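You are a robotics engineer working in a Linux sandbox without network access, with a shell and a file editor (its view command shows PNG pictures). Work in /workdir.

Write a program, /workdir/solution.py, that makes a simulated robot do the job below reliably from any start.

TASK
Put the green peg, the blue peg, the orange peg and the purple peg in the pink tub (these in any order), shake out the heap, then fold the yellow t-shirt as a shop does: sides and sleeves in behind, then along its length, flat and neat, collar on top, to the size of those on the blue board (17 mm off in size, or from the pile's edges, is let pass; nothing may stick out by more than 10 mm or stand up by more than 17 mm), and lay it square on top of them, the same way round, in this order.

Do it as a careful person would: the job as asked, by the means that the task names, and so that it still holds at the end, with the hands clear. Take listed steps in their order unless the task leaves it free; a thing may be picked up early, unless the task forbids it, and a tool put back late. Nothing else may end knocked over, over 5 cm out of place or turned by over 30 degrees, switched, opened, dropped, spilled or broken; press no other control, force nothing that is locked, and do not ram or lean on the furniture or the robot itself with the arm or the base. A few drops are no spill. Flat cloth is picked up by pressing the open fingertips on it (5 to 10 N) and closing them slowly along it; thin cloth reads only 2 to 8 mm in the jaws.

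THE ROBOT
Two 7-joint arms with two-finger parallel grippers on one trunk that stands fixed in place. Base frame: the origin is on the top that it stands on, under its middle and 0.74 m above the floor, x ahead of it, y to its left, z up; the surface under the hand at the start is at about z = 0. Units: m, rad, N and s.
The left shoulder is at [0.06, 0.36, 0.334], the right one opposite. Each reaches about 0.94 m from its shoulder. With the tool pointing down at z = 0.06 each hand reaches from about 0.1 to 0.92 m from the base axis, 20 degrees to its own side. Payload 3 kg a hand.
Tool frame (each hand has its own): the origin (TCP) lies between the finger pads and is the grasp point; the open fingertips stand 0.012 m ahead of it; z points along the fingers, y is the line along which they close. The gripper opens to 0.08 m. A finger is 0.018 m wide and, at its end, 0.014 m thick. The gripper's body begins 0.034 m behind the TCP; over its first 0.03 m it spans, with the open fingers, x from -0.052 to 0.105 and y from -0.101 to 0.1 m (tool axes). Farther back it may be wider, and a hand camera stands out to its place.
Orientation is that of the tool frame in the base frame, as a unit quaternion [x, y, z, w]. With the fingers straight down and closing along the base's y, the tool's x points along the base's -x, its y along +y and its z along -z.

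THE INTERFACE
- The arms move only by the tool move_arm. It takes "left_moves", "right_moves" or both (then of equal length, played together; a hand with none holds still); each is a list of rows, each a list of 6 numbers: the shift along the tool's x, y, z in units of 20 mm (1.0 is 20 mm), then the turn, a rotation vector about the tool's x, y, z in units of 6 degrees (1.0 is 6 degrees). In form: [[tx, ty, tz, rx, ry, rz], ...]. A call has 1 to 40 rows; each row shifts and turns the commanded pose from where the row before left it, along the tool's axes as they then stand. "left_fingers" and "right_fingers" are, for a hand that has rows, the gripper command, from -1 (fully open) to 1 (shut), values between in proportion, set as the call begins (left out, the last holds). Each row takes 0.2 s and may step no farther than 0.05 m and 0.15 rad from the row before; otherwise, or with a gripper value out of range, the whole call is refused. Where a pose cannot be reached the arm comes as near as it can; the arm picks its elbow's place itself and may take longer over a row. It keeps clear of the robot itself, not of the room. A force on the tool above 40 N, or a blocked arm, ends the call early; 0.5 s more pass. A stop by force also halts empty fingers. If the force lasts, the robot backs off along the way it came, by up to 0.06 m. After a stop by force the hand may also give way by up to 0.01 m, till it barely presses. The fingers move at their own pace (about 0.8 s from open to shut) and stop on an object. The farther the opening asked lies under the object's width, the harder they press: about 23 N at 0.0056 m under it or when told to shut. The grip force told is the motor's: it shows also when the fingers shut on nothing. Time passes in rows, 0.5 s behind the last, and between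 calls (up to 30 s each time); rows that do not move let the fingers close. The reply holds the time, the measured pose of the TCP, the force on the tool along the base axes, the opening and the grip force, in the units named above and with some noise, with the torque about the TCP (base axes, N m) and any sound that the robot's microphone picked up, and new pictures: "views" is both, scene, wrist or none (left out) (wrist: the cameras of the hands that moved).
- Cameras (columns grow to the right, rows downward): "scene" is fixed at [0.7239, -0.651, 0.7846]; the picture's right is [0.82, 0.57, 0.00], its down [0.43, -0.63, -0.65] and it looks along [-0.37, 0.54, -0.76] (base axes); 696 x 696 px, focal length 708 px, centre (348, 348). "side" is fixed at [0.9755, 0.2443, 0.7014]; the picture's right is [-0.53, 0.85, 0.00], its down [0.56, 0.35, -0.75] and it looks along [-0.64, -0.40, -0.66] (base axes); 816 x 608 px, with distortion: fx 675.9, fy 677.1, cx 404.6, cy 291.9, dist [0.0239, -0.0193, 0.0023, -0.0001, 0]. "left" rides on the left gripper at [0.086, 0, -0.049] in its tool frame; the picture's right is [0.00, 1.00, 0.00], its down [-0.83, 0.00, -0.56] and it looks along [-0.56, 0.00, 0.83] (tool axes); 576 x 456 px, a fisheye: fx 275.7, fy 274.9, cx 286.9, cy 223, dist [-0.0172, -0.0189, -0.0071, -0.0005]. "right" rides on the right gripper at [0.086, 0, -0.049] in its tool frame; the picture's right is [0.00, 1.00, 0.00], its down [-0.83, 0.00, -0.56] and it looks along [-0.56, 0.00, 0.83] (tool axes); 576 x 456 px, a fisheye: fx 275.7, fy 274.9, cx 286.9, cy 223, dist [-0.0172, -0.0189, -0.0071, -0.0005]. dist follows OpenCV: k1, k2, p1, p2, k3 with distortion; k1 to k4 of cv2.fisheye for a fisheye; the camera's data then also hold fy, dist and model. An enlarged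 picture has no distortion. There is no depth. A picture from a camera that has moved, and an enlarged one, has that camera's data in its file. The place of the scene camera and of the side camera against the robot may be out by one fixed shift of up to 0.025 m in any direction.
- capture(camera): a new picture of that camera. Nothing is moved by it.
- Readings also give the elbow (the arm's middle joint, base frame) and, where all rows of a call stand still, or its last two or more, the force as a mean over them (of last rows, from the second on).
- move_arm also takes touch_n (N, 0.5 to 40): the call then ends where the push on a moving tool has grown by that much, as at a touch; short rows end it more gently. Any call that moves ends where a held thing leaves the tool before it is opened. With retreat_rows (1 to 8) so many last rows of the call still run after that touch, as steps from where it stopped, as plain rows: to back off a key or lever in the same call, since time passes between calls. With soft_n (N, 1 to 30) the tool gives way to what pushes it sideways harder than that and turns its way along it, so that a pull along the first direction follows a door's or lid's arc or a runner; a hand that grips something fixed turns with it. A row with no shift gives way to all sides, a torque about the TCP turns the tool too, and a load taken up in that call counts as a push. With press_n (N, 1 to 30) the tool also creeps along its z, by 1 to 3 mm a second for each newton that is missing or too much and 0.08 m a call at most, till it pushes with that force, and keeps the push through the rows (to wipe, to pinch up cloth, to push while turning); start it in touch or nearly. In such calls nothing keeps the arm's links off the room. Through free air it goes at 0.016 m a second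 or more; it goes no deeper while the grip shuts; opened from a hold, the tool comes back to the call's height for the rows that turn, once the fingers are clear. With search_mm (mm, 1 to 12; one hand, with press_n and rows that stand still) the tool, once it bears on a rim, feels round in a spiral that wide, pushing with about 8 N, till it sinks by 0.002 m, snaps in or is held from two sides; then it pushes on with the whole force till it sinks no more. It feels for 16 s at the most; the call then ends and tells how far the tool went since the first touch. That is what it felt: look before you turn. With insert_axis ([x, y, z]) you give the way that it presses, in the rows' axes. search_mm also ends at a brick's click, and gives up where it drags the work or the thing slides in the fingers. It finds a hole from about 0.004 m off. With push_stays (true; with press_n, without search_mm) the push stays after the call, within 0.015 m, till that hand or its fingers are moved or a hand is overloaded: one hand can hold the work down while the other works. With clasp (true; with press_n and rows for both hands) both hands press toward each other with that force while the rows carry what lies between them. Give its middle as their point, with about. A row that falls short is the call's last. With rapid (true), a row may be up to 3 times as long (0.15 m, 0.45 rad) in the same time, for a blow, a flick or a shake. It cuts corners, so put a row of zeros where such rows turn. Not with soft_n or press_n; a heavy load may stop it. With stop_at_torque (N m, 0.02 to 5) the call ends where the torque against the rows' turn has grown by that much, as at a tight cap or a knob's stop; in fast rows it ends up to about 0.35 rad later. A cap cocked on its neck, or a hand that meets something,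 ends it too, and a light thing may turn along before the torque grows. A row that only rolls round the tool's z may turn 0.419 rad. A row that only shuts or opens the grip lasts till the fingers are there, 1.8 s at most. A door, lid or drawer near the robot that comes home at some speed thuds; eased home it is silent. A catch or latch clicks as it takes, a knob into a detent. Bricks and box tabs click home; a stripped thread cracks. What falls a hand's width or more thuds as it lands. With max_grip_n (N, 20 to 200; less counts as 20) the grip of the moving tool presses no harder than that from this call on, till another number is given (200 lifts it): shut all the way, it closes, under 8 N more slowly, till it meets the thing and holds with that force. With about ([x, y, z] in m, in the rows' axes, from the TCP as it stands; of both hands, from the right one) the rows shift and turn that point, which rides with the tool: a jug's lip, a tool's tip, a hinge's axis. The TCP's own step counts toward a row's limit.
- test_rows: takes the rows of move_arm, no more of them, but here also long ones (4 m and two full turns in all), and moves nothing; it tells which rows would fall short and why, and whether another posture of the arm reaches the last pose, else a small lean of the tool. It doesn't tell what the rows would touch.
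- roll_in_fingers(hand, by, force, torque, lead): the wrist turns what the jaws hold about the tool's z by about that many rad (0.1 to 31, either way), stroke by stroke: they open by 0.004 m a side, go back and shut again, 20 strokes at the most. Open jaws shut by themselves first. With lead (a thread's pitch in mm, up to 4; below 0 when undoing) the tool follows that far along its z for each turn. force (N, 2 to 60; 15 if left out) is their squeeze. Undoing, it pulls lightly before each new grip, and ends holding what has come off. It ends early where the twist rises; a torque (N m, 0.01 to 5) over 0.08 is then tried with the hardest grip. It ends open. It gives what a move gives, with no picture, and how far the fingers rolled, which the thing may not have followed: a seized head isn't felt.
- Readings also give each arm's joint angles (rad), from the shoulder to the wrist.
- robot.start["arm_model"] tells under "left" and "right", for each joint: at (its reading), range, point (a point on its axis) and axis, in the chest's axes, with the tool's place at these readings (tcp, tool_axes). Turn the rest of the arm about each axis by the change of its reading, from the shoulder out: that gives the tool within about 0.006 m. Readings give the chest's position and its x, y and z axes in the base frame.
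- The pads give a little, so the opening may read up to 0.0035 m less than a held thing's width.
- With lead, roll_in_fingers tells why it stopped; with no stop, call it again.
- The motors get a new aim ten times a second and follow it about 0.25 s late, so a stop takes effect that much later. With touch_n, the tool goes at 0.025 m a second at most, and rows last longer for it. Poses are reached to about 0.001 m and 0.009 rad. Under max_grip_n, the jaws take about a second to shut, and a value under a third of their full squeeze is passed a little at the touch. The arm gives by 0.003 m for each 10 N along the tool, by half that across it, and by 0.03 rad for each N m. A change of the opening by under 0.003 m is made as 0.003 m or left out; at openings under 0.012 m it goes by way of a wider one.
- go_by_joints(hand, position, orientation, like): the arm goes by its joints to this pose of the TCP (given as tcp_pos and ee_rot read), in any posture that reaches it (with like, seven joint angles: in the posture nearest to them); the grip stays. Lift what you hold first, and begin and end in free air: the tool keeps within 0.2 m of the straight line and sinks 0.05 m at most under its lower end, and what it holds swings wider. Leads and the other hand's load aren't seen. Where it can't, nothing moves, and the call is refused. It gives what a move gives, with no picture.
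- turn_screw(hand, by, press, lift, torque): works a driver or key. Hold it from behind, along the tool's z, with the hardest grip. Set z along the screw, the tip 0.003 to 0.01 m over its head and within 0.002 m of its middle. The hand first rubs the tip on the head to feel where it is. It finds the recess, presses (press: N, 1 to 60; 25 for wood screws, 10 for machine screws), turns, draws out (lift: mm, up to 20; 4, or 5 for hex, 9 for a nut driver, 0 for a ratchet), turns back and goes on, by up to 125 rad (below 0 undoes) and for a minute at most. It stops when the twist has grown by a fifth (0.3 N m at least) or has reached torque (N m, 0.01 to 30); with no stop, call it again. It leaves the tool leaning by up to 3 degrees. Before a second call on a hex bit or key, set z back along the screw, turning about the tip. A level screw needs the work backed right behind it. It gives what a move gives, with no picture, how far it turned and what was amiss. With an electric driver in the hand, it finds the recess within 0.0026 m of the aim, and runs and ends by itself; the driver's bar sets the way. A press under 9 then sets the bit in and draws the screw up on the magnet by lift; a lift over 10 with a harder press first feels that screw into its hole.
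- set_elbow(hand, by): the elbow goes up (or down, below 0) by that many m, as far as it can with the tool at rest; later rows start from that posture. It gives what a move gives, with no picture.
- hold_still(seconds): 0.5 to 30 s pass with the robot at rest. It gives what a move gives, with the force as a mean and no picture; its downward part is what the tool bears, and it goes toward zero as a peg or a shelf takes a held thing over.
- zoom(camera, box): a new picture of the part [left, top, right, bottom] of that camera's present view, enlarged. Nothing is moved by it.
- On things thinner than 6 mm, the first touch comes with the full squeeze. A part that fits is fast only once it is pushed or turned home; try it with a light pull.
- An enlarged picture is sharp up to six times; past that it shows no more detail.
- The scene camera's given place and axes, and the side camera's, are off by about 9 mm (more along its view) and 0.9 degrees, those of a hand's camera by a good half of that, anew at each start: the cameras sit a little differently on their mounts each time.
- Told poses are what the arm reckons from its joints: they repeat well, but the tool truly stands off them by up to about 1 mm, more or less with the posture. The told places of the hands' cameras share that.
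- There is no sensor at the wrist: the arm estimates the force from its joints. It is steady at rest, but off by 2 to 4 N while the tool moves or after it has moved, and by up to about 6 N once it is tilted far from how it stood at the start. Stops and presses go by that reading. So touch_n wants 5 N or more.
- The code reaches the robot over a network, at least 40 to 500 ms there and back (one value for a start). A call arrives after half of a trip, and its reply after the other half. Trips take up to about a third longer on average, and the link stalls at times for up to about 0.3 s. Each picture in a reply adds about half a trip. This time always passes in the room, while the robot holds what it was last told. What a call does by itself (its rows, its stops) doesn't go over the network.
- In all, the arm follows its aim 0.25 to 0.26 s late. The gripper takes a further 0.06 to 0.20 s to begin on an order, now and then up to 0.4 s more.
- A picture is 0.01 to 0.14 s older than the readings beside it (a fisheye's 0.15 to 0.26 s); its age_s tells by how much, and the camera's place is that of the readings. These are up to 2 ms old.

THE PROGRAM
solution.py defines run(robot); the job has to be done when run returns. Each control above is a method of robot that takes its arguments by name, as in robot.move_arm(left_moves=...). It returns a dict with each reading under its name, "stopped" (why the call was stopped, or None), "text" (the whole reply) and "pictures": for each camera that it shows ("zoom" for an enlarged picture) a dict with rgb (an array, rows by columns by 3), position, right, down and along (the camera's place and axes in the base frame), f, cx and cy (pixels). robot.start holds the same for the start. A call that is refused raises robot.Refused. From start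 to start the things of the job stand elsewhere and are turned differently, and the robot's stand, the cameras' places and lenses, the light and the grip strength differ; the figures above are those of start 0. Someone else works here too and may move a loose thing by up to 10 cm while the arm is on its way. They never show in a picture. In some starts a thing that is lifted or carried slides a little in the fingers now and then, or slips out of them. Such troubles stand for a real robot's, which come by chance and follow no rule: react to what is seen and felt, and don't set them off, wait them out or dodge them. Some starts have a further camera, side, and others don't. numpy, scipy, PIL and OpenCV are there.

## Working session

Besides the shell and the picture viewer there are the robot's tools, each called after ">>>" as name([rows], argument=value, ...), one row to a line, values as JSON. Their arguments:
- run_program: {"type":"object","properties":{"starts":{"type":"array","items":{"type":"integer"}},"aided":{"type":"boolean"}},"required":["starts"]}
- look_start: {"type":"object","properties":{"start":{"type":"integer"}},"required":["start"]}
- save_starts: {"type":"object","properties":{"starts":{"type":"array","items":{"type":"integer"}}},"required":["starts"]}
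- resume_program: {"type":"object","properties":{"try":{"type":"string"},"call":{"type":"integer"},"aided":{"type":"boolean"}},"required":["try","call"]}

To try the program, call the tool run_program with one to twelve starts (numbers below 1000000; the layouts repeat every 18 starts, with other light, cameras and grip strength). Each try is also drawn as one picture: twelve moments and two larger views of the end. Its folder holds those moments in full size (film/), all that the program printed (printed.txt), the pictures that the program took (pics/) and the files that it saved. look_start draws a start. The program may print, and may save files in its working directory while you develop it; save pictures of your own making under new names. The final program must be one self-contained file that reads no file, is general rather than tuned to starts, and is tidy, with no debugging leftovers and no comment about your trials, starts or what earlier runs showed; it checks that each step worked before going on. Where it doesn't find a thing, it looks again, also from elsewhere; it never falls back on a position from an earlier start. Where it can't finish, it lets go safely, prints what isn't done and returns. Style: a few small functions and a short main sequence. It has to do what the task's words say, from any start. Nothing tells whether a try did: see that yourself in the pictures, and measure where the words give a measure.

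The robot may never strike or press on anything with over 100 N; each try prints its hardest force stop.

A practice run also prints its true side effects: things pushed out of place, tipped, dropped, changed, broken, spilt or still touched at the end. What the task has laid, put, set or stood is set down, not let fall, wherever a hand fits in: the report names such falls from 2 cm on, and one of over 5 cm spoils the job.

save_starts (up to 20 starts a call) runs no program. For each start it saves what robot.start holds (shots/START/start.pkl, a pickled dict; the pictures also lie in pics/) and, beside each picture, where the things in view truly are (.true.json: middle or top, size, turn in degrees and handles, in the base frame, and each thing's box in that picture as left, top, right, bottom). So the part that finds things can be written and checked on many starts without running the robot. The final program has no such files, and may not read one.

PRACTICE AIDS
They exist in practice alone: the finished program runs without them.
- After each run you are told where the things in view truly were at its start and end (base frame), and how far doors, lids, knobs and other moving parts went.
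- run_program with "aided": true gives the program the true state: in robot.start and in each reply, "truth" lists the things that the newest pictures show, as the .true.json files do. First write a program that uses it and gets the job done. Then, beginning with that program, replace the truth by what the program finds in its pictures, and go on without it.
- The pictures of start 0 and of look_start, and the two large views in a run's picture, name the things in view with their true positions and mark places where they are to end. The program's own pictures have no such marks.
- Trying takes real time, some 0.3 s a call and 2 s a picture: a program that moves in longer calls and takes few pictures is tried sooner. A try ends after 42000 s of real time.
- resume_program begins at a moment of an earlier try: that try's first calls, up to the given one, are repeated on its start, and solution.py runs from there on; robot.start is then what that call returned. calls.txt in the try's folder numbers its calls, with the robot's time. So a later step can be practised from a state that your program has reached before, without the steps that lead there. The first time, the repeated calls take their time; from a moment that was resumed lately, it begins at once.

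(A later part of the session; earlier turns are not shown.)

```bash
cd /workdir; sed -n 1,250p src/p6_cloth.py
```

```text
# ---------------------------------------------------------------- seeing the shirt

class Outline:
    """The shirt as it lies, measured along an axis from collar to hem and across it to the left."""

    def __init__(self, view, middle, yaw, z=0.005):
        grid = grid_about(middle, 0.34, yaw)
        yellow = view.shows(grid, z, "yellow")
        found = blobs(opened(yellow == 1, 1), 1500)
        if not found:
            raise Trouble("the shirt isn't in sight")
        cloth = ndimage.binary_fill_holes(closed(found[0], 3))
        rim = cv2.dilate(np.pad(cloth, 2).astype("u1"), disc(2)) > 0
        self.whole = not np.isnan(np.pad(yellow, 2, constant_values=np.nan)[rim]).any()
        self.front_up = (opened(view.shows(grid, z, "blue", "board") == 1, 1) & cloth).sum() * CELL ** 2 > 0.001
        self.points = grid[cloth]
        self.middle = self.points.mean(0)
        self.turn_to(yaw)

    def turn_to(self, yaw):
        self.yaw, self.axes = yaw, heading(np.array([yaw, yaw + 90]))
        self.along, self.across = self.axes @ self.points.T

    def place(self, along, across):
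        return np.array([along, across]) @ self.axes

    def ends(self, across, width=0.012):
        """Where the cloth begins and ends along the axis, on a line beside it."""
        band = self.along[abs(self.across - across) < width / 2]
        if len(band) == 0:
            raise Trouble("the shirt isn't as it was laid")
        return np.array([band.min(), band.max()])

    def sides(self, first, last):
        """The right and left edges at each centimetre between two distances from the hem."""
        hem = np.percentile(self.along, 99.5)
        bands = [self.across[abs(hem - self.along - station) < 0.003] for station in np.arange(first, last, 0.01)]
        if min(map(len, bands)) == 0:
            raise Trouble("the shirt isn't as it was laid")
        return np.array([[band.min(), band.max()] for band in bands])

    def square_up(self, first, last, weights=(0.5, 0.5)):
        """Turn the axis along the side edges between two distances from the hem; gives the edges."""
        for _ in range(2):
            edge = self.sides(first, last) @ weights
            self.turn_to(self.yaw - np.degrees(np.arctan(np.polyfit(np.arange(len(edge)) * 0.01, edge, 1)[0])))
        return np.median(self.sides(first, last), 0)

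    def hem(self, yaw):
        """The right and left corners of a square end that faces about toward yaw, or None."""
        for _ in range(3):
            right, left = (self.points[np.argmax(self.points @ heading(yaw + turn))] for turn in (-45, 45))
            span, yaw = norm(left - right), bearing(left - right) - 90
        along, across = heading(np.array([yaw, yaw + 90])) @ (self.points - (left + right) / 2).T
        end = (along > -0.07) & (along < -0.01)
        filled = (end & (abs(across) < span / 2 - 0.01)).sum() * CELL ** 2 / (0.06 * (span - 0.02))
        square = filled > 0.9 and along.max() < 0.025 and abs(across[end]).max() < span / 2 + 0.03
        return (right, left) if square and 0.14 < span < 0.345 else None

    def tip(self, yaw, radius=0.035):
        """The middle of the cloth round its farthest point in a direction."""
        farthest = self.points[np.argmax(self.points @ heading(yaw))]
        return self.points[norm(self.points - farthest) < radius].mean(0)

    def long_axis(self):
        """The bearing of the shirt's long axis, toward the left arm."""
        yaw = bearing(np.linalg.eigh(np.cov(self.points.T))[1][:, 1])
        return near(yaw, bearing(SHOULDER["left"][:2] - self.middle) + 10)


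def see_shirt(work, middle, yaw):
    """The shirt's outline from right over it; looks all over the table if it isn't near the middle given."""
    for _ in range(4):
        try:
            shirt = Outline(work.look(middle), middle, yaw)
            if shirt.whole and norm(shirt.middle - middle) < 0.12:
                return shirt
            middle = shirt.middle
        except Trouble:
            middle = shirt_place(work.survey(SURVEY[2::-1]))
    raise Trouble("the shirt isn't in full view")


def see_pile(work):
    work.pile = Pile([work.look(work.pile.middle, 0.2, 0.42)], work.pile)
    work.table.set_pile(work.pile)
    return work.pile


def shirt_place(views):
    found = blobs(covered(views, TABLE, 0.02, "yellow"), 1000)
    if not found:
        raise Trouble("the shirt isn't in sight")
    return TABLE[found[0]].mean(0)


# ---------------------------------------------------------------- handling cloth

PINCH_Z = 0.0125
PINCH = {1: (2, 0.04, 20)}
ALL_LAYERS, WITH_SIDES = 0.0029, 0.004  # the least opening on the shirt's front and back, and with its sides under them


def check_hold(arms, hands):
    if not all(arms.holds(hand) and arms.opening(hand) < 0.03 for hand in hands):
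        raise Trouble("the cloth isn't in the fingers")


def pinching(point, yaw, pitch=0.0, roll=0.0):
    """Waypoints over a point of the cloth and on it."""
    return [pose_at(point, z, yaw, pitch, roll) for z in (0.1, PINCH_Z)]


def tip_rise(pose):
    """How much higher a pitched hand must be for its fingertips to go no deeper than an upright one's."""
    return heading(abs(pose[4])) @ [0.012, 0.009] - 0.012


def nip(arms, poses, gap, thickness):
    """Press the open fingertips on the cloth and shut them; again, wider and harder, if layers are missed."""
    for hand, pose in poses.items():
        stiffer = np.interp(norm(pose[:2] - SHOULDER[hand][:2]), [0.3, 0.5], [0.001, 0])
        pose[2] += tip_rise(pose) + stiffer
    arms.follow({hand: [raised(pose, pose[2] + rise) for rise in (0.03, 0.012, 0.005, 0.002, 0)] for hand, pose in poses.items()})
    arms.shut(poses, max_grip_n=25)
    for more in (1, 2):
        thin = {hand: pose for hand, pose in poses.items() if arms.opening(hand) < thickness}
        if thin:
            arms.follow({hand: [pose] * 4 + [raised(pose, pose[2] - 0.001 * more)]
                         for hand, pose in thin.items()}, opening=gap + 0.008 * more)
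            arms.shut(thin, max_grip_n=25)
    check_hold(arms, poses)


def pinch(work, plans, gap, thickness=0.0006):
    """Pinch the cloth as the first fit plan begins; gives the rest of its ways."""
    ways = work.approach(plans, gap)
    nip(work.arms, {hand: way[1].copy() for hand, way in ways.items()}, gap, thickness)
    return part(ways, 2)


def leaning(yaw, toward, lean):
    """Yaw, pitch and roll of a hand whose body leans toward a bearing."""
    return np.r_[yaw, lean * heading(yaw - toward)]


def laying(end, travel, drop, yaw, z, lean=25.0, stroke=0.045):
    """Waypoints that lay cloth which hangs by drop so that the fingers finish at end, stroke it, and rise."""
    way = [pose_at(end - heading(travel) * (h - z), h, yaw) for h in np.linspace(drop, 0.06, 3 if drop > 0.2 else 2)]
    beyond, tilt = end + stroke * heading(travel), leaning(yaw, travel, lean)
    return way + [pose_at(end, z, *tilt), pose_at(beyond, z, *tilt), pose_at(beyond, 0.12, yaw)]


def lay_down(arms, ways, opening=0.016):
    """Follow the ways to the third last waypoint, open there, and stroke the held edge flat on the way out."""
    arms.follow(part(ways, 0, -2), step=0.04)
    arms.follow({hand: [way[-3]] * 2 + [*np.linspace(way[-3], way[-2], 5), way[-2] + [0, 0, 0.03, 0, 0, 0], way[-1]]
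                 for hand, way in ways.items()}, opening=opening)


def shake(arms, yaw):
    """Flick what hangs between the hands to and fro."""
    offsets = [np.r_[out * heading(yaw), up, 0, 0, 0] for out, up in
               ((0.055, 0.045), (-0.045, 0), (0.055, 0.045), (-0.045, 0), (0.035, 0.04), (0, 0), (0, 0))]
    arms.play({hand: arms.pose(hand) + offsets for hand in HANDS}, rapid=True)
    check_hold(arms, HANDS)


# ---------------------------------------------------------------- shaking out

Site = namedtuple("Site", "hem yaw middle")
# A t-shirt's rough outline, from the middle of its hem, and where the hands will work on it.
SHIRT = np.array([[along, side * across] for side in (1, -1) for along, across in
                  [(0, 0), (0, 0.08), (0, 0.156), (-0.06, 0.156), (-0.12, 0.156), (-0.18, 0.156), (-0.27, 0.2),
                   (-0.33, 0.2), (-0.39, 0.125), (-0.44, 0.055), (-0.15, 0.06), (-0.3, 0.08)]])
STANCES = [((-0.44, 0.14, 0.5), (-0.44, -0.14, 0.5)), ((0, 0.14, 0.02), (0, -0.14, 0.02)),
           ((0, 0.09, 0.02), (-0.395, 0.09, 0.02)), ((0, -0.09, 0.02), (-0.395, -0.09, 0.02))]


def choose_site(table):
    """The place with the most room for the flat shirt, in reach of both hands."""
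    hems, best = TABLE[::3, ::3][table.room[::3, ::3] > 0.01], []
    for yaw in range(-10, 91, 5):
        axes = heading(np.array([yaw, yaw + 90]))
        score = table.read(table.room, hems[:, None] + SHIRT @ axes).min(1).clip(None, 0.06)
        top = np.argsort(-score)[:400]
        for stance in STANCES:
            poses = {hand: np.c_[hems[top] + place[:2] @ axes, np.tile([place[2], 0, 0, 0], (len(top), 1))]
                     for hand, place in zip(HANDS, np.array(stance))}
            for hand, pose in poses.items():
                pose[:, 3] = bearing(pose[:, :2] - SHOULDER[hand][:2]) + WRIST_MIDDLE[hand]
                score[top] = np.min([score[top], reach_margin(hand, pose) + 0.03, norm(pose[:, :2]) - 0.15], 0)
            score[top] = np.minimum(score[top], arms_apart(poses) + 0.03)
        best.append((score[top].max(), yaw, hems[top[score[top].argmax()]]))
    _, yaw, hem = max(best, key=lambda entry: entry[0])
    return Site(hem, yaw, hem - 0.22 * heading(yaw))


def pull_out(work, heap, site):
    """Draw the heap's end toward the left hand; gives where the heap's middle then lies."""
    yaw = heap.long_axis()
    tip, tail = heap.tip(yaw), heap.tip(yaw + 180)
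    ends = grid_about(tip, 0.3, cell=0.01).reshape(-1, 2)
    ends = ends[(abs(norm(ends - tip) - 0.24) < 0.02) & (norm(ends - tail) > min(0.35, norm(tip - tail) + 0.2))]
    score = [work.table.read(work.table.room, tip + (ends - tip) * share) - 0.05 for share in (0.5, 0.75, 1)]
    for hand in HANDS:
        out = norm(ends - SHOULDER[hand][:2])
        score += [0.76 - out, out - 0.27]
    end = ends[np.argmax(np.min(score, 0))]
    drawn = yaw + wrap(bearing(end - heap.middle) - yaw)
    way = [*pinching(tip, yaw), pose_at(tip, 0.06, yaw), pose_at((tip + end) / 2, 0.12, (yaw + drawn) / 2),
           *laying(end, drawn, 0.06, drawn, 0.024, 0, 0.03)[1:]]
    lay_down(work.arms, pinch(work, either_hand(work.table, way, PINCH), 0.05), 0.04)
    return (end + tail) / 2


def two_ends(shirt):
    """For each hand, the end of the shirt on its side."""
    return {hand: shirt.tip(shirt.long_axis() + 90 - 90 * side) for hand, side in SIDES.items()}


def spread(work, drawn, site):
    """Lift the shirt by its two ends, stretch it, shake it, and lay it down toward the robot."""
    arms, ways, (along, across) = work.arms, {}, heading(np.array([site.yaw, site.yaw + 90]))
    start, yaw = site.yaw + 90 + wrap(drawn.long_axis() - site.yaw - 90), site.yaw + 90
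    for (hand, side), tip in zip(SIDES.items(), two_ends(drawn).values()):
        held = site.hem - 0.13 * along + side * 0.165 * across
        ways[hand] = [*pinching(tip, start), pose_at(tip, 0.2, start),
                      pose_at(0.7 * tip + 0.3 * held, 0.42, 0.7 * start + 0.3 * yaw), pose_at(held, 0.42 - 0.015 * side, yaw),
                      *(pose_at(site.hem + out * along + side * wide * across, z, yaw) for out, wide, z in
                        ((0, 0.23, 0.33 - 0.015 * side), (-0.17, 0.21, 0.17), (-0.33, 0.17, 0.04), (-0.33, 0.17, 0.04), (-0.33, 0.17, 0.13)))]
    ways = pinch(work, fitted(work.table, ways, PINCH), 0.05)
    arms.follow(part(ways, 0, 3))
    check_hold(arms, HANDS)
    arms.follow({hand: [way[2] + np.r_[SIDES[hand] * 0.05 * across, 0, 0, 0, 0]] for hand, way in ways.items()})
    arms.follow({hand: [way[2] + np.r_[SIDES[hand] * 0.085 * across, 0, 0, 0, 0]] for hand, way in ways.items()}, step=0.01, touch_n=5)
    span = (arms.pose("left") - arms.pose("right"))[:2] @ across - 0.015
    for hand, way in ways.items():
        out = SIDES[hand] * (way[2:, :2] - site.hem) @ across
        way[2:, :2] += np.outer(SIDES[hand] * (np.minimum(np.r_[span, out[1:]], span / 2) - out), across)
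    arms.follow(part(ways, 2, 3))
    shake(arms, site.yaw)
    lay_down(arms, part(ways, 3), 0.05)
    return site.middle + 0.03 * along


def lay_flat(work, shirt, site):
    """Lift the shirt by its hem's corners, shake it, and lay it out with the collar toward the robot."""
```

```bash
cd /workdir; sed -n 250,490p src/p6_cloth.py
```

```text
    """Lift the shirt by its hem's corners, shake it, and lay it out with the collar toward the robot."""
    arms, ways, grips = work.arms, {}, {}
    right, left = shirt.hem(site.yaw)
    shirt.turn_to(site.yaw + wrap(bearing(left - right) - 90 - site.yaw))
    for (hand, side), corner in zip(SIDES.items(), (left, right)):
        across = corner @ shirt.axes[1] - side * 0.016
        grips[hand] = shirt.place(shirt.ends(across)[1] - 0.005, across)
    span, along = norm(grips["left"] - grips["right"]) - 0.003, heading(site.yaw)
    for hand, side in SIDES.items():
        end = site.hem + side * heading(site.yaw + 90) * span / 2 - 0.026 * along
        ways[hand] = [*pinching(grips[hand], shirt.yaw + 90), pose_at(grips[hand] - 0.12 * shirt.axes[0], 0.25, shirt.yaw + 90),
                      pose_at(end - 0.3 * along, 0.5, site.yaw + 90), *laying(end, site.yaw, 0.47, site.yaw + 90, 0.023)]
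    ways = pinch(work, fitted(work.table, ways, PINCH), 0.045)
    arms.follow(part(ways, 0, 2))
    shake(arms, site.yaw)
    lay_down(arms, part(ways, 2))
    return site.middle


# ---------------------------------------------------------------- folding

def side_plans(table, shirt, side, at_hem, at_shoulder, beyond):
    """Plans that lift the shirt on a line along it, so that its side hangs, and lay it back with the side underneath.

    The line is laid a little beyond where it lay, which draws the body taut."""
    grips = {"left": shirt.place(shirt.ends(at_hem)[1] - 0.014, at_hem),
             "right": shirt.place(shirt.ends(at_shoulder)[0] + 0.02, at_shoulder)}
    out = side * shirt.axes[1]
    return fitted(table, {hand: [*pinching(grip, shirt.yaw), pose_at(grip - 0.015 * out, 0.06, shirt.yaw),
                                 *laying(grip + beyond * out, shirt.yaw + 90 * side, 0.16, shirt.yaw, 0.026)]
                          for hand, grip in grips.items()}, PINCH)


def fold_first_side(work, shirt, site):
    """Fold the side that has more room, and draw the shirt that way if the other side needs it."""
    middle, half, options = shirt.square_up(0.03, 0.2).mean(), work.pile.size[1] / 2 - 0.007, []
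    for shift, side in itertools.product((0, 0.015, 0.03), (1, -1)):
        first = side_plans(work.table, shirt, side, middle + side * (half - 0.008), middle + side * half, 0.014 + shift)
        moved = copy.copy(shirt)
        moved.points = shirt.points + side * (shift + 0.015) * shirt.axes[1]
        moved.turn_to(shirt.yaw)
        line = middle + side * (shift + 0.015 - half)
        options.append((max(first[0].lack, side_plans(work.table, moved, -side, line, line, 0)[0].lack), first))
        if options[-1][0] < 0.002:
            break
    lay_down(work.arms, pinch(work, min(options, key=lambda option: round(option[0], 3))[1], 0.05, ALL_LAYERS))
    return shirt.middle


def fold_second_side(work, shirt, site):
    """Fold the side whose sleeve still shows, to the width of the pile."""
    body, chest = np.median(shirt.sides(0.03, 0.2), 0), shirt.sides(0.27, 0.35)
    side = 1 if chest[:, 1].max() - body[1] > body[0] - chest[:, 0].min() else -1
    done = (1 - side) // 2
    shirt.square_up(0.01, 0.39, np.eye(2)[done])
    at_hem, at_shoulder = (np.median(shirt.sides(first, first + 0.06)[:, done]) for first in (0.02, 0.33))
    width = work.pile.size[1] - 0.016
    plans = side_plans(work.table, shirt, side, at_hem + side * (width - 0.002), at_shoulder + side * width, 0)
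    lay_down(work.arms, pinch(work, plans, 0.05, ALL_LAYERS))
    return shirt.middle


# Where the fingertips go along the pile and how high over it, and the share of the hands' twist that is left there.
LAY = [(-0.095, 0.245, 1), (-0.095, 0.205, 1), (-0.0507, 0.155, 1), (-0.0063, 0.105, 0.6), (0.038, 0.055, 0.3),
       (0.078, 0.021, 0), (0.118, 0.021, 0), (0.118, 0.11, 0)]
STACK = {1: ((2, 0.06), (1, 0.03), (20, 0.03)), 4: ((0.3, 2), (0.03, 0.2), (0.3, 20)), 6: (0.2, (0.03, 0.2), 0.05),
         **dict.fromkeys(range(7, 12), (0.2, (0.3, 0.1), 0.04)), 12: (0.2, (0.2, 0.1), 0.04), 13: (0.2, (0.1, 0.05), 0.04)}


def stack_way(hand, strip, pile, grip, across, lean, twist, roll=0):
    """One hand's waypoints: it pinches the strip in its turn, twists outward, and lays it so far across the pile."""
    side, hang, aside = SIDES[hand], lean + twist, grip - 0.13 * strip.axes[1]
    start = {"left": [(grip, 0.1, lean), (grip, PINCH_Z, lean), *[(grip, 0.022, 0)] * 3, (grip, 0.06, 0)],
             "right": [*[(aside, 0.16, lean)] * 3, (grip, 0.1, lean), (grip, PINCH_Z, lean), (grip, 0.06, lean + 7)]}[hand]
    poses = [pose_at(point, z, strip.yaw - 90 * side, -tilt) for point, z, tilt in [*start, (grip, 0.2, hang)]]
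    # The unlike grips turn the cloth a little to the left, so the hands draw it taut and lay it turned to the right.
    yaw, (out, behind) = strip.yaw + wrap(pile.yaw - strip.yaw) - 3.5, {"left": (0.022, 0), "right": (0.007, 0.005)}[hand]
    tips = [pose_at(grip + out * strip.axes[1], pile.top + LAY[0][1], strip.yaw - 90 * side, -hang, -side * roll / 2)]
    for along, z, share in LAY:
        place = pile.middle + [along - behind * (1 - share), across + out] @ heading(np.array([yaw, yaw + 90]))
        tilt = share * np.array([twist, roll]) + (1 - share) * np.array([18, 25])
        tips.append(pose_at(place, pile.top + z, yaw - 90 * side, -lean - tilt[0], -side * tilt[1]))
    tips = np.array([tips[0], np.mean(tips[:2], 0), *tips[1:]])
    tips[:, :3] -= rotation(tips).apply([0, 0, 1]) * [0.02, 0.02, 0.012]
    return [*poses, *tips]


def stack_plans(table, strip, pile):
    """Plans that lift the strip on the line of its last fold and lay it on the pile, the hem's half underneath.

    The sides stay tucked in only if each hand twists outward after its pinch. Over the pile the left hand has to lean
    inward, away from its arm's base, so it pinches first and leaning farther in still."""
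    strip.square_up(0.03, 0.38)
    line = np.percentile(strip.along, 0.02) + pile.size[0] - 0.004
    from_hem = np.percentile(strip.along, 99.5) - line
    right, left = np.median(strip.sides(from_hem - 0.02, from_hem + 0.02), 0) + [0.015, -0.045]
    middle, plans = np.median(strip.sides(from_hem, from_hem + 0.17).mean(1)), []
    for roll, (lean, twist) in itertools.product((30, -30), ((24, 36), (42, 32))):
        plans += fitted(table, {"left": stack_way("left", strip, pile, strip.place(line, left), left - middle, -45, 35, roll),
                                "right": stack_way("right", strip, pile, strip.place(line, right), right - middle, lean, twist)},
                        STACK, 0.002)
    return sorted(plans, key=lambda plan: plan.cost + abs(plan.ways["right"][4, 4]))


def shove(work, goal):
    """Push the board by its edge, along the axis that points nearest to a place for the pile.

    The fingertips graze the table and lean only a little, or they would wedge on the edge."""
    arms, pile = work.arms, work.pile
    hand, quarter = min(HANDS, key=lambda hand: norm(pile.middle - SHOULDER[hand][:2])), pile.quarter(goal - pile.middle)
    travel = pile.yaw + 90 * quarter
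    ahead = heading(travel)
    touch, far = pile.middle - (work.pushed_from.size[quarter % 2] / 2 + 0.028) * ahead, (goal - pile.middle) @ ahead
    way = [unwound(hand, pose_at(touch + out * ahead, z, travel + 180, 20))
           for out, z in ((-0.025, 0.13), (-0.025, 0.03), (-0.025, 0.017), (-0.012, 0.0148), (far, 0.0152))]
    work.go({hand: way[0]}, opening=0.08)
    arms.follow({hand: way[1:2]})
    with suppress(Trouble):
        arms.play(interpolate({hand: [arms.pose(hand), *way[2:]]}, 0.012))
    pile.middle = pile.middle + max((arms.pose(hand)[:2] - touch) @ ahead, 0) * ahead
    back = arms.pose(hand) - np.r_[0.025 * ahead, 0, 0, 0, 0]
    arms.play(interpolate({hand: [arms.pose(hand), back, raised(back, 0.1)]}, 0.025))
    work.table.set_pile(pile)


def push_pile(work, goal):
    for _ in range(3):
        shove(work, goal)
        if norm(see_pile(work).middle - goal) < 0.02:
            return
    raise Trouble("the board doesn't go where it is pushed")


def put_pile_back(work):
    if work.pushed_from:
        if norm(see_pile(work).middle - work.pushed_from.middle) > 0.015:
            push_pile(work, work.pushed_from.middle)
        work.pushed_from = None


def stack(work, strip, site):
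    """Fold the strip along its length onto the pile; a board that is out of reach is pushed nearer first."""
    arms, pile, gap = work.arms, see_pile(work), 0.055
    if norm(pile.in_reach() - pile.middle) > 0.015:
        work.pushed_from = copy.copy(pile)
        push_pile(work, pile.in_reach())
    ways = work.approach(stack_plans(work.table, strip, work.pile), gap, 0.005)
    nip(arms, {"left": ways["left"][1].copy()}, gap, WITH_SIDES)
    arms.follow(part(ways, 2, 4))
    nip(arms, {"right": ways["right"][4].copy()}, gap, WITH_SIDES)
    arms.follow(part(ways, 5, 10), step=0.04)
    check_hold(arms, HANDS)
    lay_down(arms, part(ways, 10), 0.02)
    return work.pile.middle


def pat_plans(table, pile):
    """Plans that go over the shirt's folded end and its middle, as far to the left as there is room."""
    for leftmost in (0.066, 0.055, 0.044):
        spots = np.array(list(itertools.product((-0.005, 0.045), np.linspace(-0.066, leftmost, 4))))
        way = [pose_at(pile.middle + spot, pile.top + 0.018, pile.yaw + 90) for spot in spots @ heading(np.array([pile.yaw, pile.yaw + 90]))]
        yield from either_hand(table, [raised(way[0], TRAVEL_Z), *way], dict.fromkeys(range(1, 9), (0.3, 0.1, 2)))


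def pat(work):
    """Press the shirt on the pile flat with the open fingertips."""
    pile = work.pile
    work.table.add(inside(TABLE, pile.middle, pile.size, pile.yaw), pile.top + 0.01)
    (hand, way), = work.approach(pat_plans(work.table, pile), 0.08).items()
    dabs = [raised(pose, pose[2] + tip_rise(pose) + rise) for pose in way[1:] for rise in (0.042, 0, 0, 0.042)]
    work.arms.follow({hand: [*dabs, raised(way[-1], TRAVEL_Z)]}, step=0.03)


ROUNDS = 12


def next_step(shirt, site):
    """What the shirt needs next, going by how it lies."""
    hem = shirt.hem(site.yaw)
    if hem and shirt.front_up and abs(wrap(bearing(hem[1] - hem[0]) - 90 - site.yaw)) < 25:
        length, width = np.ptp(shirt.along), np.ptp(shirt.square_up(0.03, 0.17))
        for shortest, narrowest, widest, step in ((0.415, 0.29, 0.34, fold_first_side), (0.415, 0.215, 0.28, fold_second_side),
                                                  (0.415, 0.15, 0.215, stack)):
            if 0 < length - shortest < 0.075 and narrowest < width <= widest:
                return step
    if hem and norm(hem[1] - hem[0]) > 0.265:
        return lay_flat
    ends = two_ends(shirt)
    in_reach = all(norm(end - SHOULDER[hand][:2]) < 0.82 for hand, end in ends.items())
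    return spread if in_reach and norm(ends["left"] - ends["right"]) > 0.27 else pull_out


def faults(work):
    """What is amiss with the shirt as it lies on the pile."""
    pile = work.pile
    shirt = Outline(work.look(pile.middle, 0.2, 0.42), pile.middle, pile.yaw, pile.top + 0.016)
    edges = np.percentile([shirt.along, shirt.across], [0.02, 99.98], 1) - shirt.axes @ pile.middle
    size, off = abs(edges[1] - edges[0] - pile.size).max(), abs(edges - np.outer([-0.5, 0.5], pile.size)).max()
    return [text for text, amiss in ((f"the shirt is {1000 * size:.0f} mm off the size of the others", size > 0.017),
                                     (f"the shirt lies {1000 * off:.0f} mm off the pile's edges", off > 0.017),
                                     ("the shirt's front isn't on top", not shirt.front_up)) if amiss]


def fold_shirt(work, views):
    """Look at the shirt and do what it needs next, till it is on the pile."""
    work.pile = Pile(views)
    work.arms.table = Table(views, work.pile)
    site, middle = choose_site(work.table), shirt_place(views)
    see_pile(work)
    for _ in range(ROUNDS):
        try:
            shirt = see_shirt(work, middle, site.yaw)
            step = next_step(shirt, site)
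            middle = step(work, shirt, site)
            if step is stack:
                return
        except Trouble as trouble:
            print(f"Looking again: {trouble}.")
            work.let_go()
            put_pile_back(work)
    raise Trouble("the shirt isn't folded and on the pile")


def run(robot):
    work, undone = Work(robot), []
    try:
        views, left_out = put_pegs_away(work)
        undone += [f"the {colour} peg isn't in the tub" for colour in left_out]
        fold_shirt(work, views)
        pat(work)
        undone += faults(work)
    except (Trouble, robot.Refused) as trouble:
        undone.append(f"the job was broken off: {trouble}")
        work.let_go()
    try:
        put_pile_back(work)
        work.go({})
    except (Trouble, robot.Refused) as trouble:
        undone.append(f"the table isn't left in order: {trouble}")
        work.let_go()
    print("Not done: " + "; ".join(undone) + "." if undone else "Done.")
```

```bash
cd /workdir; cat src/p2_eyes.py src/p3_things.py; cat dev/log.py dev/mk.sh
```

```text
# ---------------------------------------------------------------- seeing

CELL = 0.002
# Each colour as a range of directions (degrees) and of distances from the table's own colour, in log chroma.
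COLOURS = {"table": (0, 360, 0, 0.17), "yellow": (80, 135, 0.2, 9), "green": (140, 195, 0.25, 9),
           "orange": (15, 78, 0.19, 9), "blue": (195, 255, 0.6, 9), "purple": (258, 310, 0.3, 9),
           "pink": (262, 325, 0.24, 0.8), "board": (200, 240, 0.56, 0.9), "white": (205, 250, 0.3, 0.55)}


class View:
    """One picture from a hand's camera."""

    def __init__(self, eyes, hand, picture, tool):
        self.eyes, self.hand, self.picture, self.tool = eyes, hand, picture, tool
        light = np.log(cv2.GaussianBlur(picture["rgb"].astype("f4"), (0, 0), 0.7) + 8)
        self.grey, chroma = light.mean(2), -np.diff(light, axis=2)
        if hand not in eyes.table_colour:
            wood = chroma[(chroma.min(2) > 0.12) & (np.ptp(chroma, axis=2) < 0.3)]
            eyes.table_colour[hand] = np.median(wood, 0)
        self.chroma, self.sampled = (chroma - eyes.table_colour[hand]).astype("f4"), None

    def mount(self, error=None):
        """The camera's place and axes, put right by the error of its mount."""
        error = self.eyes.error[self.hand] if error is None else error
        axes = np.array([self.picture[name] for name in ("right", "down", "along")])
        return (self.picture["position"] + self.tool.apply(error[:3]),
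                Rotation.from_rotvec(self.tool.apply(error[3:])).apply(axes))

    def pixels(self, points):
        """Where points show in the picture; far outside it where the fingers hide them."""
        position, axes = self.mount()
        x, y, z = np.moveaxis((points - position) @ axes.T, -1, 0)
        scale, picture = 1 / np.maximum(z, 1e-3), self.picture
        if "dist" in picture:
            angle = np.arctan2(np.hypot(x, y), z)
            scale = angle * np.polyval([*picture["dist"][::-1], 1], angle ** 2) / (np.hypot(x, y) + 1e-9)
        pixels = np.stack([picture["cx"] + picture["f"] * scale * x,
                           picture["cy"] + picture.get("fy", picture["f"]) * scale * y], -1)
        return np.where(((y < 0.27 * z) & (z > 0.55 * np.hypot(x, y)))[..., None], pixels, -99).astype("f4")

    def sample(self, layer, grid, z):
        """A layer of the picture as it falls on a grid of places at one height; NaN where unseen."""
        pixels = self.pixels(np.dstack([grid, np.full(grid.shape[:2], z)]))
        return cv2.remap(layer, pixels, None, cv2.INTER_LINEAR, borderValue=(np.nan,) * 4)

    def shows(self, grid, z, *colours):
        """1 where one of the colours shows on the grid, 0 where none does, NaN where unseen."""
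        key = grid.shape, *grid[0, :2].ravel(), z, *self.eyes.error[self.hand]
        if not self.sampled or self.sampled[0] != key:
            chroma = self.sample(self.chroma, grid, z)
            self.sampled = key, bearing(chroma) % 360, norm(chroma)
        _, hue, strength = self.sampled
        found = [(hue >= a) & (hue <= b) & (strength >= low) & (strength < high)
                 for a, b, low, high in map(COLOURS.get, colours)]
        return np.where(np.isnan(strength), np.nan, np.any(found, 0))


def grid_about(middle, half, yaw=0.0, cell=CELL):
    """Places on the table round a point; rows run along yaw, columns to its left."""
    along, across = (np.arange(-round(h / cell), round(h / cell) + 1) * cell for h in np.broadcast_to(half, 2))
    return np.asarray(middle) + along[:, None, None] * heading(yaw) + across[None, :, None] * heading(yaw + 90)


TABLE = grid_about([0.5, 0], [0.62, 1.0], cell=0.003)


def disc(radius):
    return cv2.getStructuringElement(cv2.MORPH_ELLIPSE, (2 * radius + 1,) * 2)


def opened(mask, radius):
    return cv2.morphologyEx(mask.astype("u1"), cv2.MORPH_OPEN, disc(radius)) > 0


def closed(mask, radius):
    return cv2.morphologyEx(mask.astype("u1"), cv2.MORPH_CLOSE, disc(radius)) > 0


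def blobs(mask, least=1):
    """The connected parts of a mask with at least so many cells, the largest first."""
    count, labels, stats, _ = cv2.connectedComponentsWithStats(mask.astype("u1"))
    return [labels == i for i in sorted(range(1, count), key=lambda i: -stats[i, 4]) if stats[i, 4] >= least]


def box_round(points):
    """The smallest rectangle round points: middle, (length, width), and the bearing of its length."""
    middle, size, yaw = cv2.minAreaRect(points.astype("f4"))
    return np.array(middle), np.array(sorted(size)[::-1]), yaw if size[0] >= size[1] else yaw + 90


class Eyes:
    """The two hand cameras."""

    def __init__(self):
        self.error = {hand: np.zeros(6) for hand in HANDS}
        self.table_colour = {}

    def view(self, state, hand, name=None):
        return View(self, hand, state["pictures"][name or hand], Rotation.from_quat(state[hand + "_ee_rot"]))

    def calibrate(self, sightings):
        """Find the mounts' errors from (view, name, place) sightings of pegs that lie still."""
        rays = []
        for view, name, place in sightings:
            position, axes = view.mount()
            rays.append(axes @ (np.r_[place, PEG_Z] - position))
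        names = np.array([name for _, name, _ in sightings])

        def misses(values):
            errors, places = dict(zip(HANDS, values.reshape(2, 6) * MOUNT_PLAY)), []
            for (view, _, _), ray in zip(sightings, rays):
                position, axes = view.mount(errors[view.hand])
                way = ray @ axes
                places.append(position[:2] + way[:2] * (PEG_Z - position[2]) / way[2])
            places, weights = np.array(places), 1 / (0.0005 + 0.003 * norm(np.array(rays)))
            for name in set(names):
                places[names == name] -= np.average(places[names == name], 0, weights[names == name] ** 2)
            return np.r_[(places * weights[:, None]).ravel(), values]

        self.error = dict(zip(HANDS, least_squares(misses, np.zeros(12), loss="soft_l1").x.reshape(2, 6) * MOUNT_PLAY))


PEG_Z = 0.013
MOUNT_PLAY = np.array([0.004] * 3 + [0.007] * 3)


def pegs_in(view, colour, grid):
    """Middle and bearing of all that looks like a peg of that colour on the bare table."""
    seen, table, found = view.shows(grid, PEG_Z, colour), view.shows(grid, PEG_Z, "table") == 1, []
    glare = view.shows(grid, PEG_Z, "yellow" if colour == "orange" else colour)
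    cell = norm(grid[1, 0] - grid[0, 0])
    for blob in blobs(closed(seen + glare > 0, 1), 0.0005 / cell ** 2):
        middle, (length, width), _ = box_round(grid[blob])
        rim = (cv2.dilate(blob.astype("u1"), disc(round(0.012 / cell))) > 0) & ~blob
        shaped = 0.052 < length < 0.095 and 0.011 < width < 0.048
        if shaped and seen[blob].mean() > 0.15 and table[rim].mean() > 0.35 and not np.isnan(seen[rim]).any():
            found.append((grid[blob].mean(0), bearing(np.linalg.eigh(np.cov(grid[blob].T))[1][:, 1])))
    return found


# ---------------------------------------------------------------- the things on the table

def covered(views, grid, z, *colours):
    """The cells where some view shows one of the colours."""
    return np.any([opened(view.shows(grid, z, *colours) == 1, 1) for view in views], 0)


def agreed(views, grid, heights, *colours):
    """The cells that are seen, and where no view shows anything but these colours at any of the heights."""
    seen = np.array([view.shows(grid, z, *colours) for view in views for z in heights])
    return (seen == 1).any(0) & (seen != 0).all(0)


def inside(grid, middle, size, yaw):
    return (abs((grid - middle) @ heading(np.array([yaw, yaw + 90])).T) < np.asarray(size) / 2).all(-1)


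def hull(mask):
    return cv2.fillConvexPoly(np.zeros(mask.shape, "u1"), cv2.convexHull(cv2.findNonZero(mask.astype("u1"))), 1) > 0


class Table:
    """Where cloth may lie, and how high things stand."""

    def __init__(self, views, pile=None):
        seen = np.array([view.shows(TABLE, 0, "table", "yellow") for view in views])
        top = inside(TABLE, *box_round(TABLE[blobs(opened((seen == 1).sum(0) > 0.4 * (seen >= 0).sum(0), 4))[0]]))
        bare = closed(covered(views, TABLE, 0, "table", "yellow") & top, 5)
        tall = opened(~bare & ~covered(views, TABLE, 0.045, "table", "yellow") & top, 6)
        if pile:
            tall &= ~inside(TABLE, pile.middle, pile.size + 0.07, pile.yaw)
            bare &= ~inside(TABLE, (pile.middle + pile.in_reach()) / 2, pile.size + 0.02, pile.yaw)
        self.room = (ndimage.distance_transform_edt(bare) - ndimage.distance_transform_edt(~bare)) * 0.003
        self.height = np.zeros(bare.shape)
        self.add(cv2.dilate(tall.astype("u1"), disc(2)) > 0, 0.062)
        self.without_pile = self.height
        if pile:
            self.set_pile(pile)

    def set_pile(self, pile):
        self.height = self.without_pile
        self.add(inside(TABLE, pile.middle, pile.size + 0.03, pile.yaw), 0.008)
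        self.add(inside(TABLE, pile.middle, pile.size, pile.yaw), pile.top)

    def add(self, mask, top):
        """Enter a thing of some height, with a steep slope round it."""
        if mask.any():
            self.height = np.maximum(self.height, top - 0.009 * ndimage.distance_transform_edt(~mask))

    @staticmethod
    def read(layer, points):
        return ndimage.map_coordinates(layer, np.moveaxis(points[..., :2] - TABLE[0, 0], -1, 0) / 0.003, order=1, mode="nearest")

    def headroom(self, poses):
        """How far a gripper stays over what is under it."""
        points = on_tool(poses, UNDERSIDE)
        return (points[..., 2] - self.read(self.height, points)).min(1)


def find_tub(views, grid=TABLE):
    """The tub's middle and the bearing of a side."""
    for blob in blobs(opened(closed(covered(views, grid, 0.03, "pink"), 2), 4), 500)[:1]:
        near = grid_about(grid[blob].mean(0), 0.13)
        layers = [view.shows(near, z, "pink") for view in views for z in (0.012, 0.052)]
        outlines = [blobs(opened(closed(layer == 1, 2), 3), 1500)[:1]
                    for layer in layers if not np.isnan(layer[norm(near - near[65, 65]) < 0.08]).any()]
        outlines = [hull(found[0]) for found in outlines if found]
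        if outlines:
            body = np.mean(outlines, 0) > 0.8
            if body.any():
                middle, size, yaw = box_round(near[body])
                if 0.085 < size[1] and size[0] < 0.135:
                    return middle, yaw
    return None


class Pile:
    """The folded shirts: middle, size (length, width), top, and the bearing from collar to fold."""

    top = 0.052

    def __init__(self, views, before=None):
        boards = [box_round(TABLE[blob]) for blob in blobs(closed(covered(views, TABLE, 0.008, "board"), 5), 300)]
        boards = [board for board in boards if 0.22 < board[1][0] < 0.32 and 0.18 < board[1][1] < 0.27]
        if not boards and not before:
            raise Trouble("the blue board isn't in sight")
        middle, size, yaw = boards[0] if boards else (before.middle, before.size + 0.025, before.yaw)
        grid = grid_about(middle, size / 2 + 0.01, yaw)
        views = [view for view in views if not np.isnan(view.shows(grid, 0.04, "table")).any()]
        if not views:
            raise Trouble("the pile isn't in full view")
        view = min(views, key=lambda view: norm(view.mount()[0][:2] - middle))
        shirts = blobs(opened(view.shows(grid, 0.04, "table", "board") == 0, 5))[0]
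        spread = grid[shirts] @ heading(np.array([yaw, yaw + 90])).T
        low, high = np.percentile(spread, [0.3, 99.7], 0)
        self.middle, self.size = (low + high) / 2 @ heading(np.array([yaw, yaw + 90])), high - low
        face = view.sample(view.grey, grid_about(self.middle, self.size / 2 * [0.8, 0.6], yaw), 0.048)
        seams = np.nan_to_num(cv2.GaussianBlur(face, (0, 0), 1) - cv2.GaussianBlur(face, (0, 0), 4)) ** 2
        first, last = seams[:len(seams) // 3].mean(), seams[-len(seams) // 3:].mean()
        self.yaw = wrap(near(yaw, before.yaw) if before else yaw if first > last else yaw + 180)
        # The outline leaves out the collar's points and the rounding of the sides.
        self.middle, self.size = self.middle - 0.0055 * heading(self.yaw), self.size + [0.012, 0.008]

    def quarter(self, vector):
        """Which of the pile's four directions, counted from its own bearing, is nearest to a vector."""
        return int(np.round((bearing(vector) - self.yaw) / 90))

    def in_reach(self):
        """Its middle, or else the nearest place along one of its axes where both hands can work on it."""
        toward = max((SHOULDER[hand][:2] - self.middle for hand in HANDS), key=norm)
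        way = heading(self.yaw + 90 * self.quarter(toward))
        return self.middle + way * max(norm(toward) - BOTH_HANDS, 0) / (way @ unit(toward))


# ---- dev: logging
import os, sys, time, pickle, traceback
START = int(os.getcwd().split('start')[-1]) if 'start' in os.getcwd() else 0
LOG = open('log.txt', 'w'); T0 = time.time(); DEV = dict(n=0, shots=True)
def log(*a): print(*a, file=LOG, flush=True)
def stack_names(): return '/'.join([f.name for f in traceback.extract_stack() if f.filename == __file__ or 'solution' in f.filename][2:-2][-4:])
def shirt_truth(r):
    for t in r.get('truth') or []:
        if t['name'] == 'yellow t-shirt': return {k: v for k, v in t.items() if k not in ('name', 'box')}
def names_now(): return [f.name for f in traceback.extract_stack()]
class Spy:
    def __init__(s, robot): s.r, s.start, s.Refused = robot, robot.start, robot.Refused
    def __getattr__(s, name):
        def call(**k):
            DEV['n'] += 1; where = stack_names()
            if time.time() - T0 > DEV.get("limit", 7800) or DEV['n'] > 320: raise TimeoutError('watchdog')
            if DEV['shots'] and name == 'move_arm' and k.get('views') == 'none' and (('max_grip_n' in k or len(k.get('left_moves', [])) > 8) and 'stack' in names_now() and 'go' not in names_now() or DEV.pop('snap', 0)): k['views'] = 'both'
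            try: r = getattr(s.r, name)(**k)
            except s.Refused as e: log(DEV['n'], name, where, 'REFUSED', e); raise
            line = f"{DEV['n']} {name} {where} t={r.get('time')} real={time.time() - T0:.0f} {r.get('stopped') or ''}"
            for h in HANDS:
                if h + '_moves' in k and name == 'move_arm':
                    e = (Rotation.from_quat(r[h + '_ee_rot']) * DOWN.inv()).as_euler('ZYX', degrees=True).round().astype(int).tolist()
                    line += f" | {h[0]}{len(k.get(h + '_moves', []))} {r[h + '_tcp_pos']} {e} F{r[h + '_force']} g{r[h + '_finger_gap']} {r[h + '_grip_force']} el{np.round(r[h + '_joint angles'], 1).tolist()}"
                if name == 'go_by_joints' and h == k['hand']: line += f" {h} {r[h + '_tcp_pos']} {r[h + '_joint angles']}"
            log(line)
            extra = [l for l in r.get('text', '').split('\n') if l and l.split(':')[0].split('_')[-1] not in ('time', 'pos', 'rot', 'force', 'torque', 'gap', 'joint angles', 'elbow', 'chest position', 'chest axes', 'mean force') and 'joints allow' not in l]
            if extra: log('      ', extra)
            for t in r.get('truth') or []:
                if t['name'].startswith('folded') and t['centre'][2] > 0.03: DEV['pile'] = (t['centre'], t['yaw'])
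                if 'centre' in t and 'yellow t' not in t['name']:
                    was = DEV.setdefault('at', {}).setdefault(t['name'], t['centre'])
                    if norm(np.subtract(was, t['centre'])) > 0.003: log('      MOVED', t['name'], was, t['centre'], t.get('yaw'), t.get('tilt')); DEV['at'][t['name']] = t['centre']
            if r.get('pictures') and shirt_truth(r) and 'peg' not in where and 'survey' not in where:
                DEV['truth'] = shirt_truth(r); log('      SHIRT', DEV['truth'])
            return r
        return call
_look = Work.look
def look_saved(s, middle, *a, **k):
    v = _look(s, middle, *a, **k); t = DEV.get('truth') or {}
    pickle.dump((v.picture, v.hand, v.tool.as_quat(), s.eyes.error, s.eyes.table_colour, middle, t), open(f"look{DEV['n']:03d}.pkl", 'wb'))
    return v
Work.look = look_saved
_app = Work.approach
def plan_logged(s, plans, opening, *a):
    seen = []; t = time.process_time()
    def gen():
        for p in plans: seen.append(p); yield p
    W = _app(s, gen(), opening, *a); p = [p for p in seen if p.ways is W][0]
    log('   PLAN #%d lack %.3f cost %.0f cpu %.1f' % (len(seen), p.lack, p.cost, time.process_time() - t))
    for h in W: log('      ', h, [[*q[:3].round(3).tolist(), *q[3:].round().astype(int).tolist()] for q in W[h]])
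    return W
Work.approach = plan_logged
_next = next_step
def next_step(shirt, site, *a):
    step = _next(shirt, site, *a); log('   NEXT', step.__name__, 'yaw %.1f len %.3f' % (shirt.yaw, np.ptp(shirt.along)), 'middle', shirt.middle.round(3), 'front', shirt.front_up, site); return step
_pile = Pile.__init__
def pile_logged(s, *a):
    _pile(s, *a); log('   PILE', s.middle.round(4), s.size.round(4), round(float(s.yaw), 1), 'TRUE', DEV.get('pile'))
Pile.__init__ = pile_logged
_lay = lay_down
_run = run
def run(robot):
    globals().update(VARIANTS.get(START, {}))
    try: (MAIN or _run)(Spy(robot))
    except Exception as e:
        log(traceback.format_exc()); print('STOP', DEV['n'], repr(e), [f.name for f in traceback.extract_tb(e.__traceback__)][2:])
    print('calls', DEV['n'], 'real %.0f' % (time.time() - T0))
MAIN = None; VARIANTS = {}
#!/bin/bash
# mk.sh [dev files...] : build solution.py
cd /workdir; cat src/p[0-9]_*.py > solution.py; for f in "$@"; do cat dev/$f.py >> solution.py; done; python3 -m py_compile solution.py && wc -l solution.py
```

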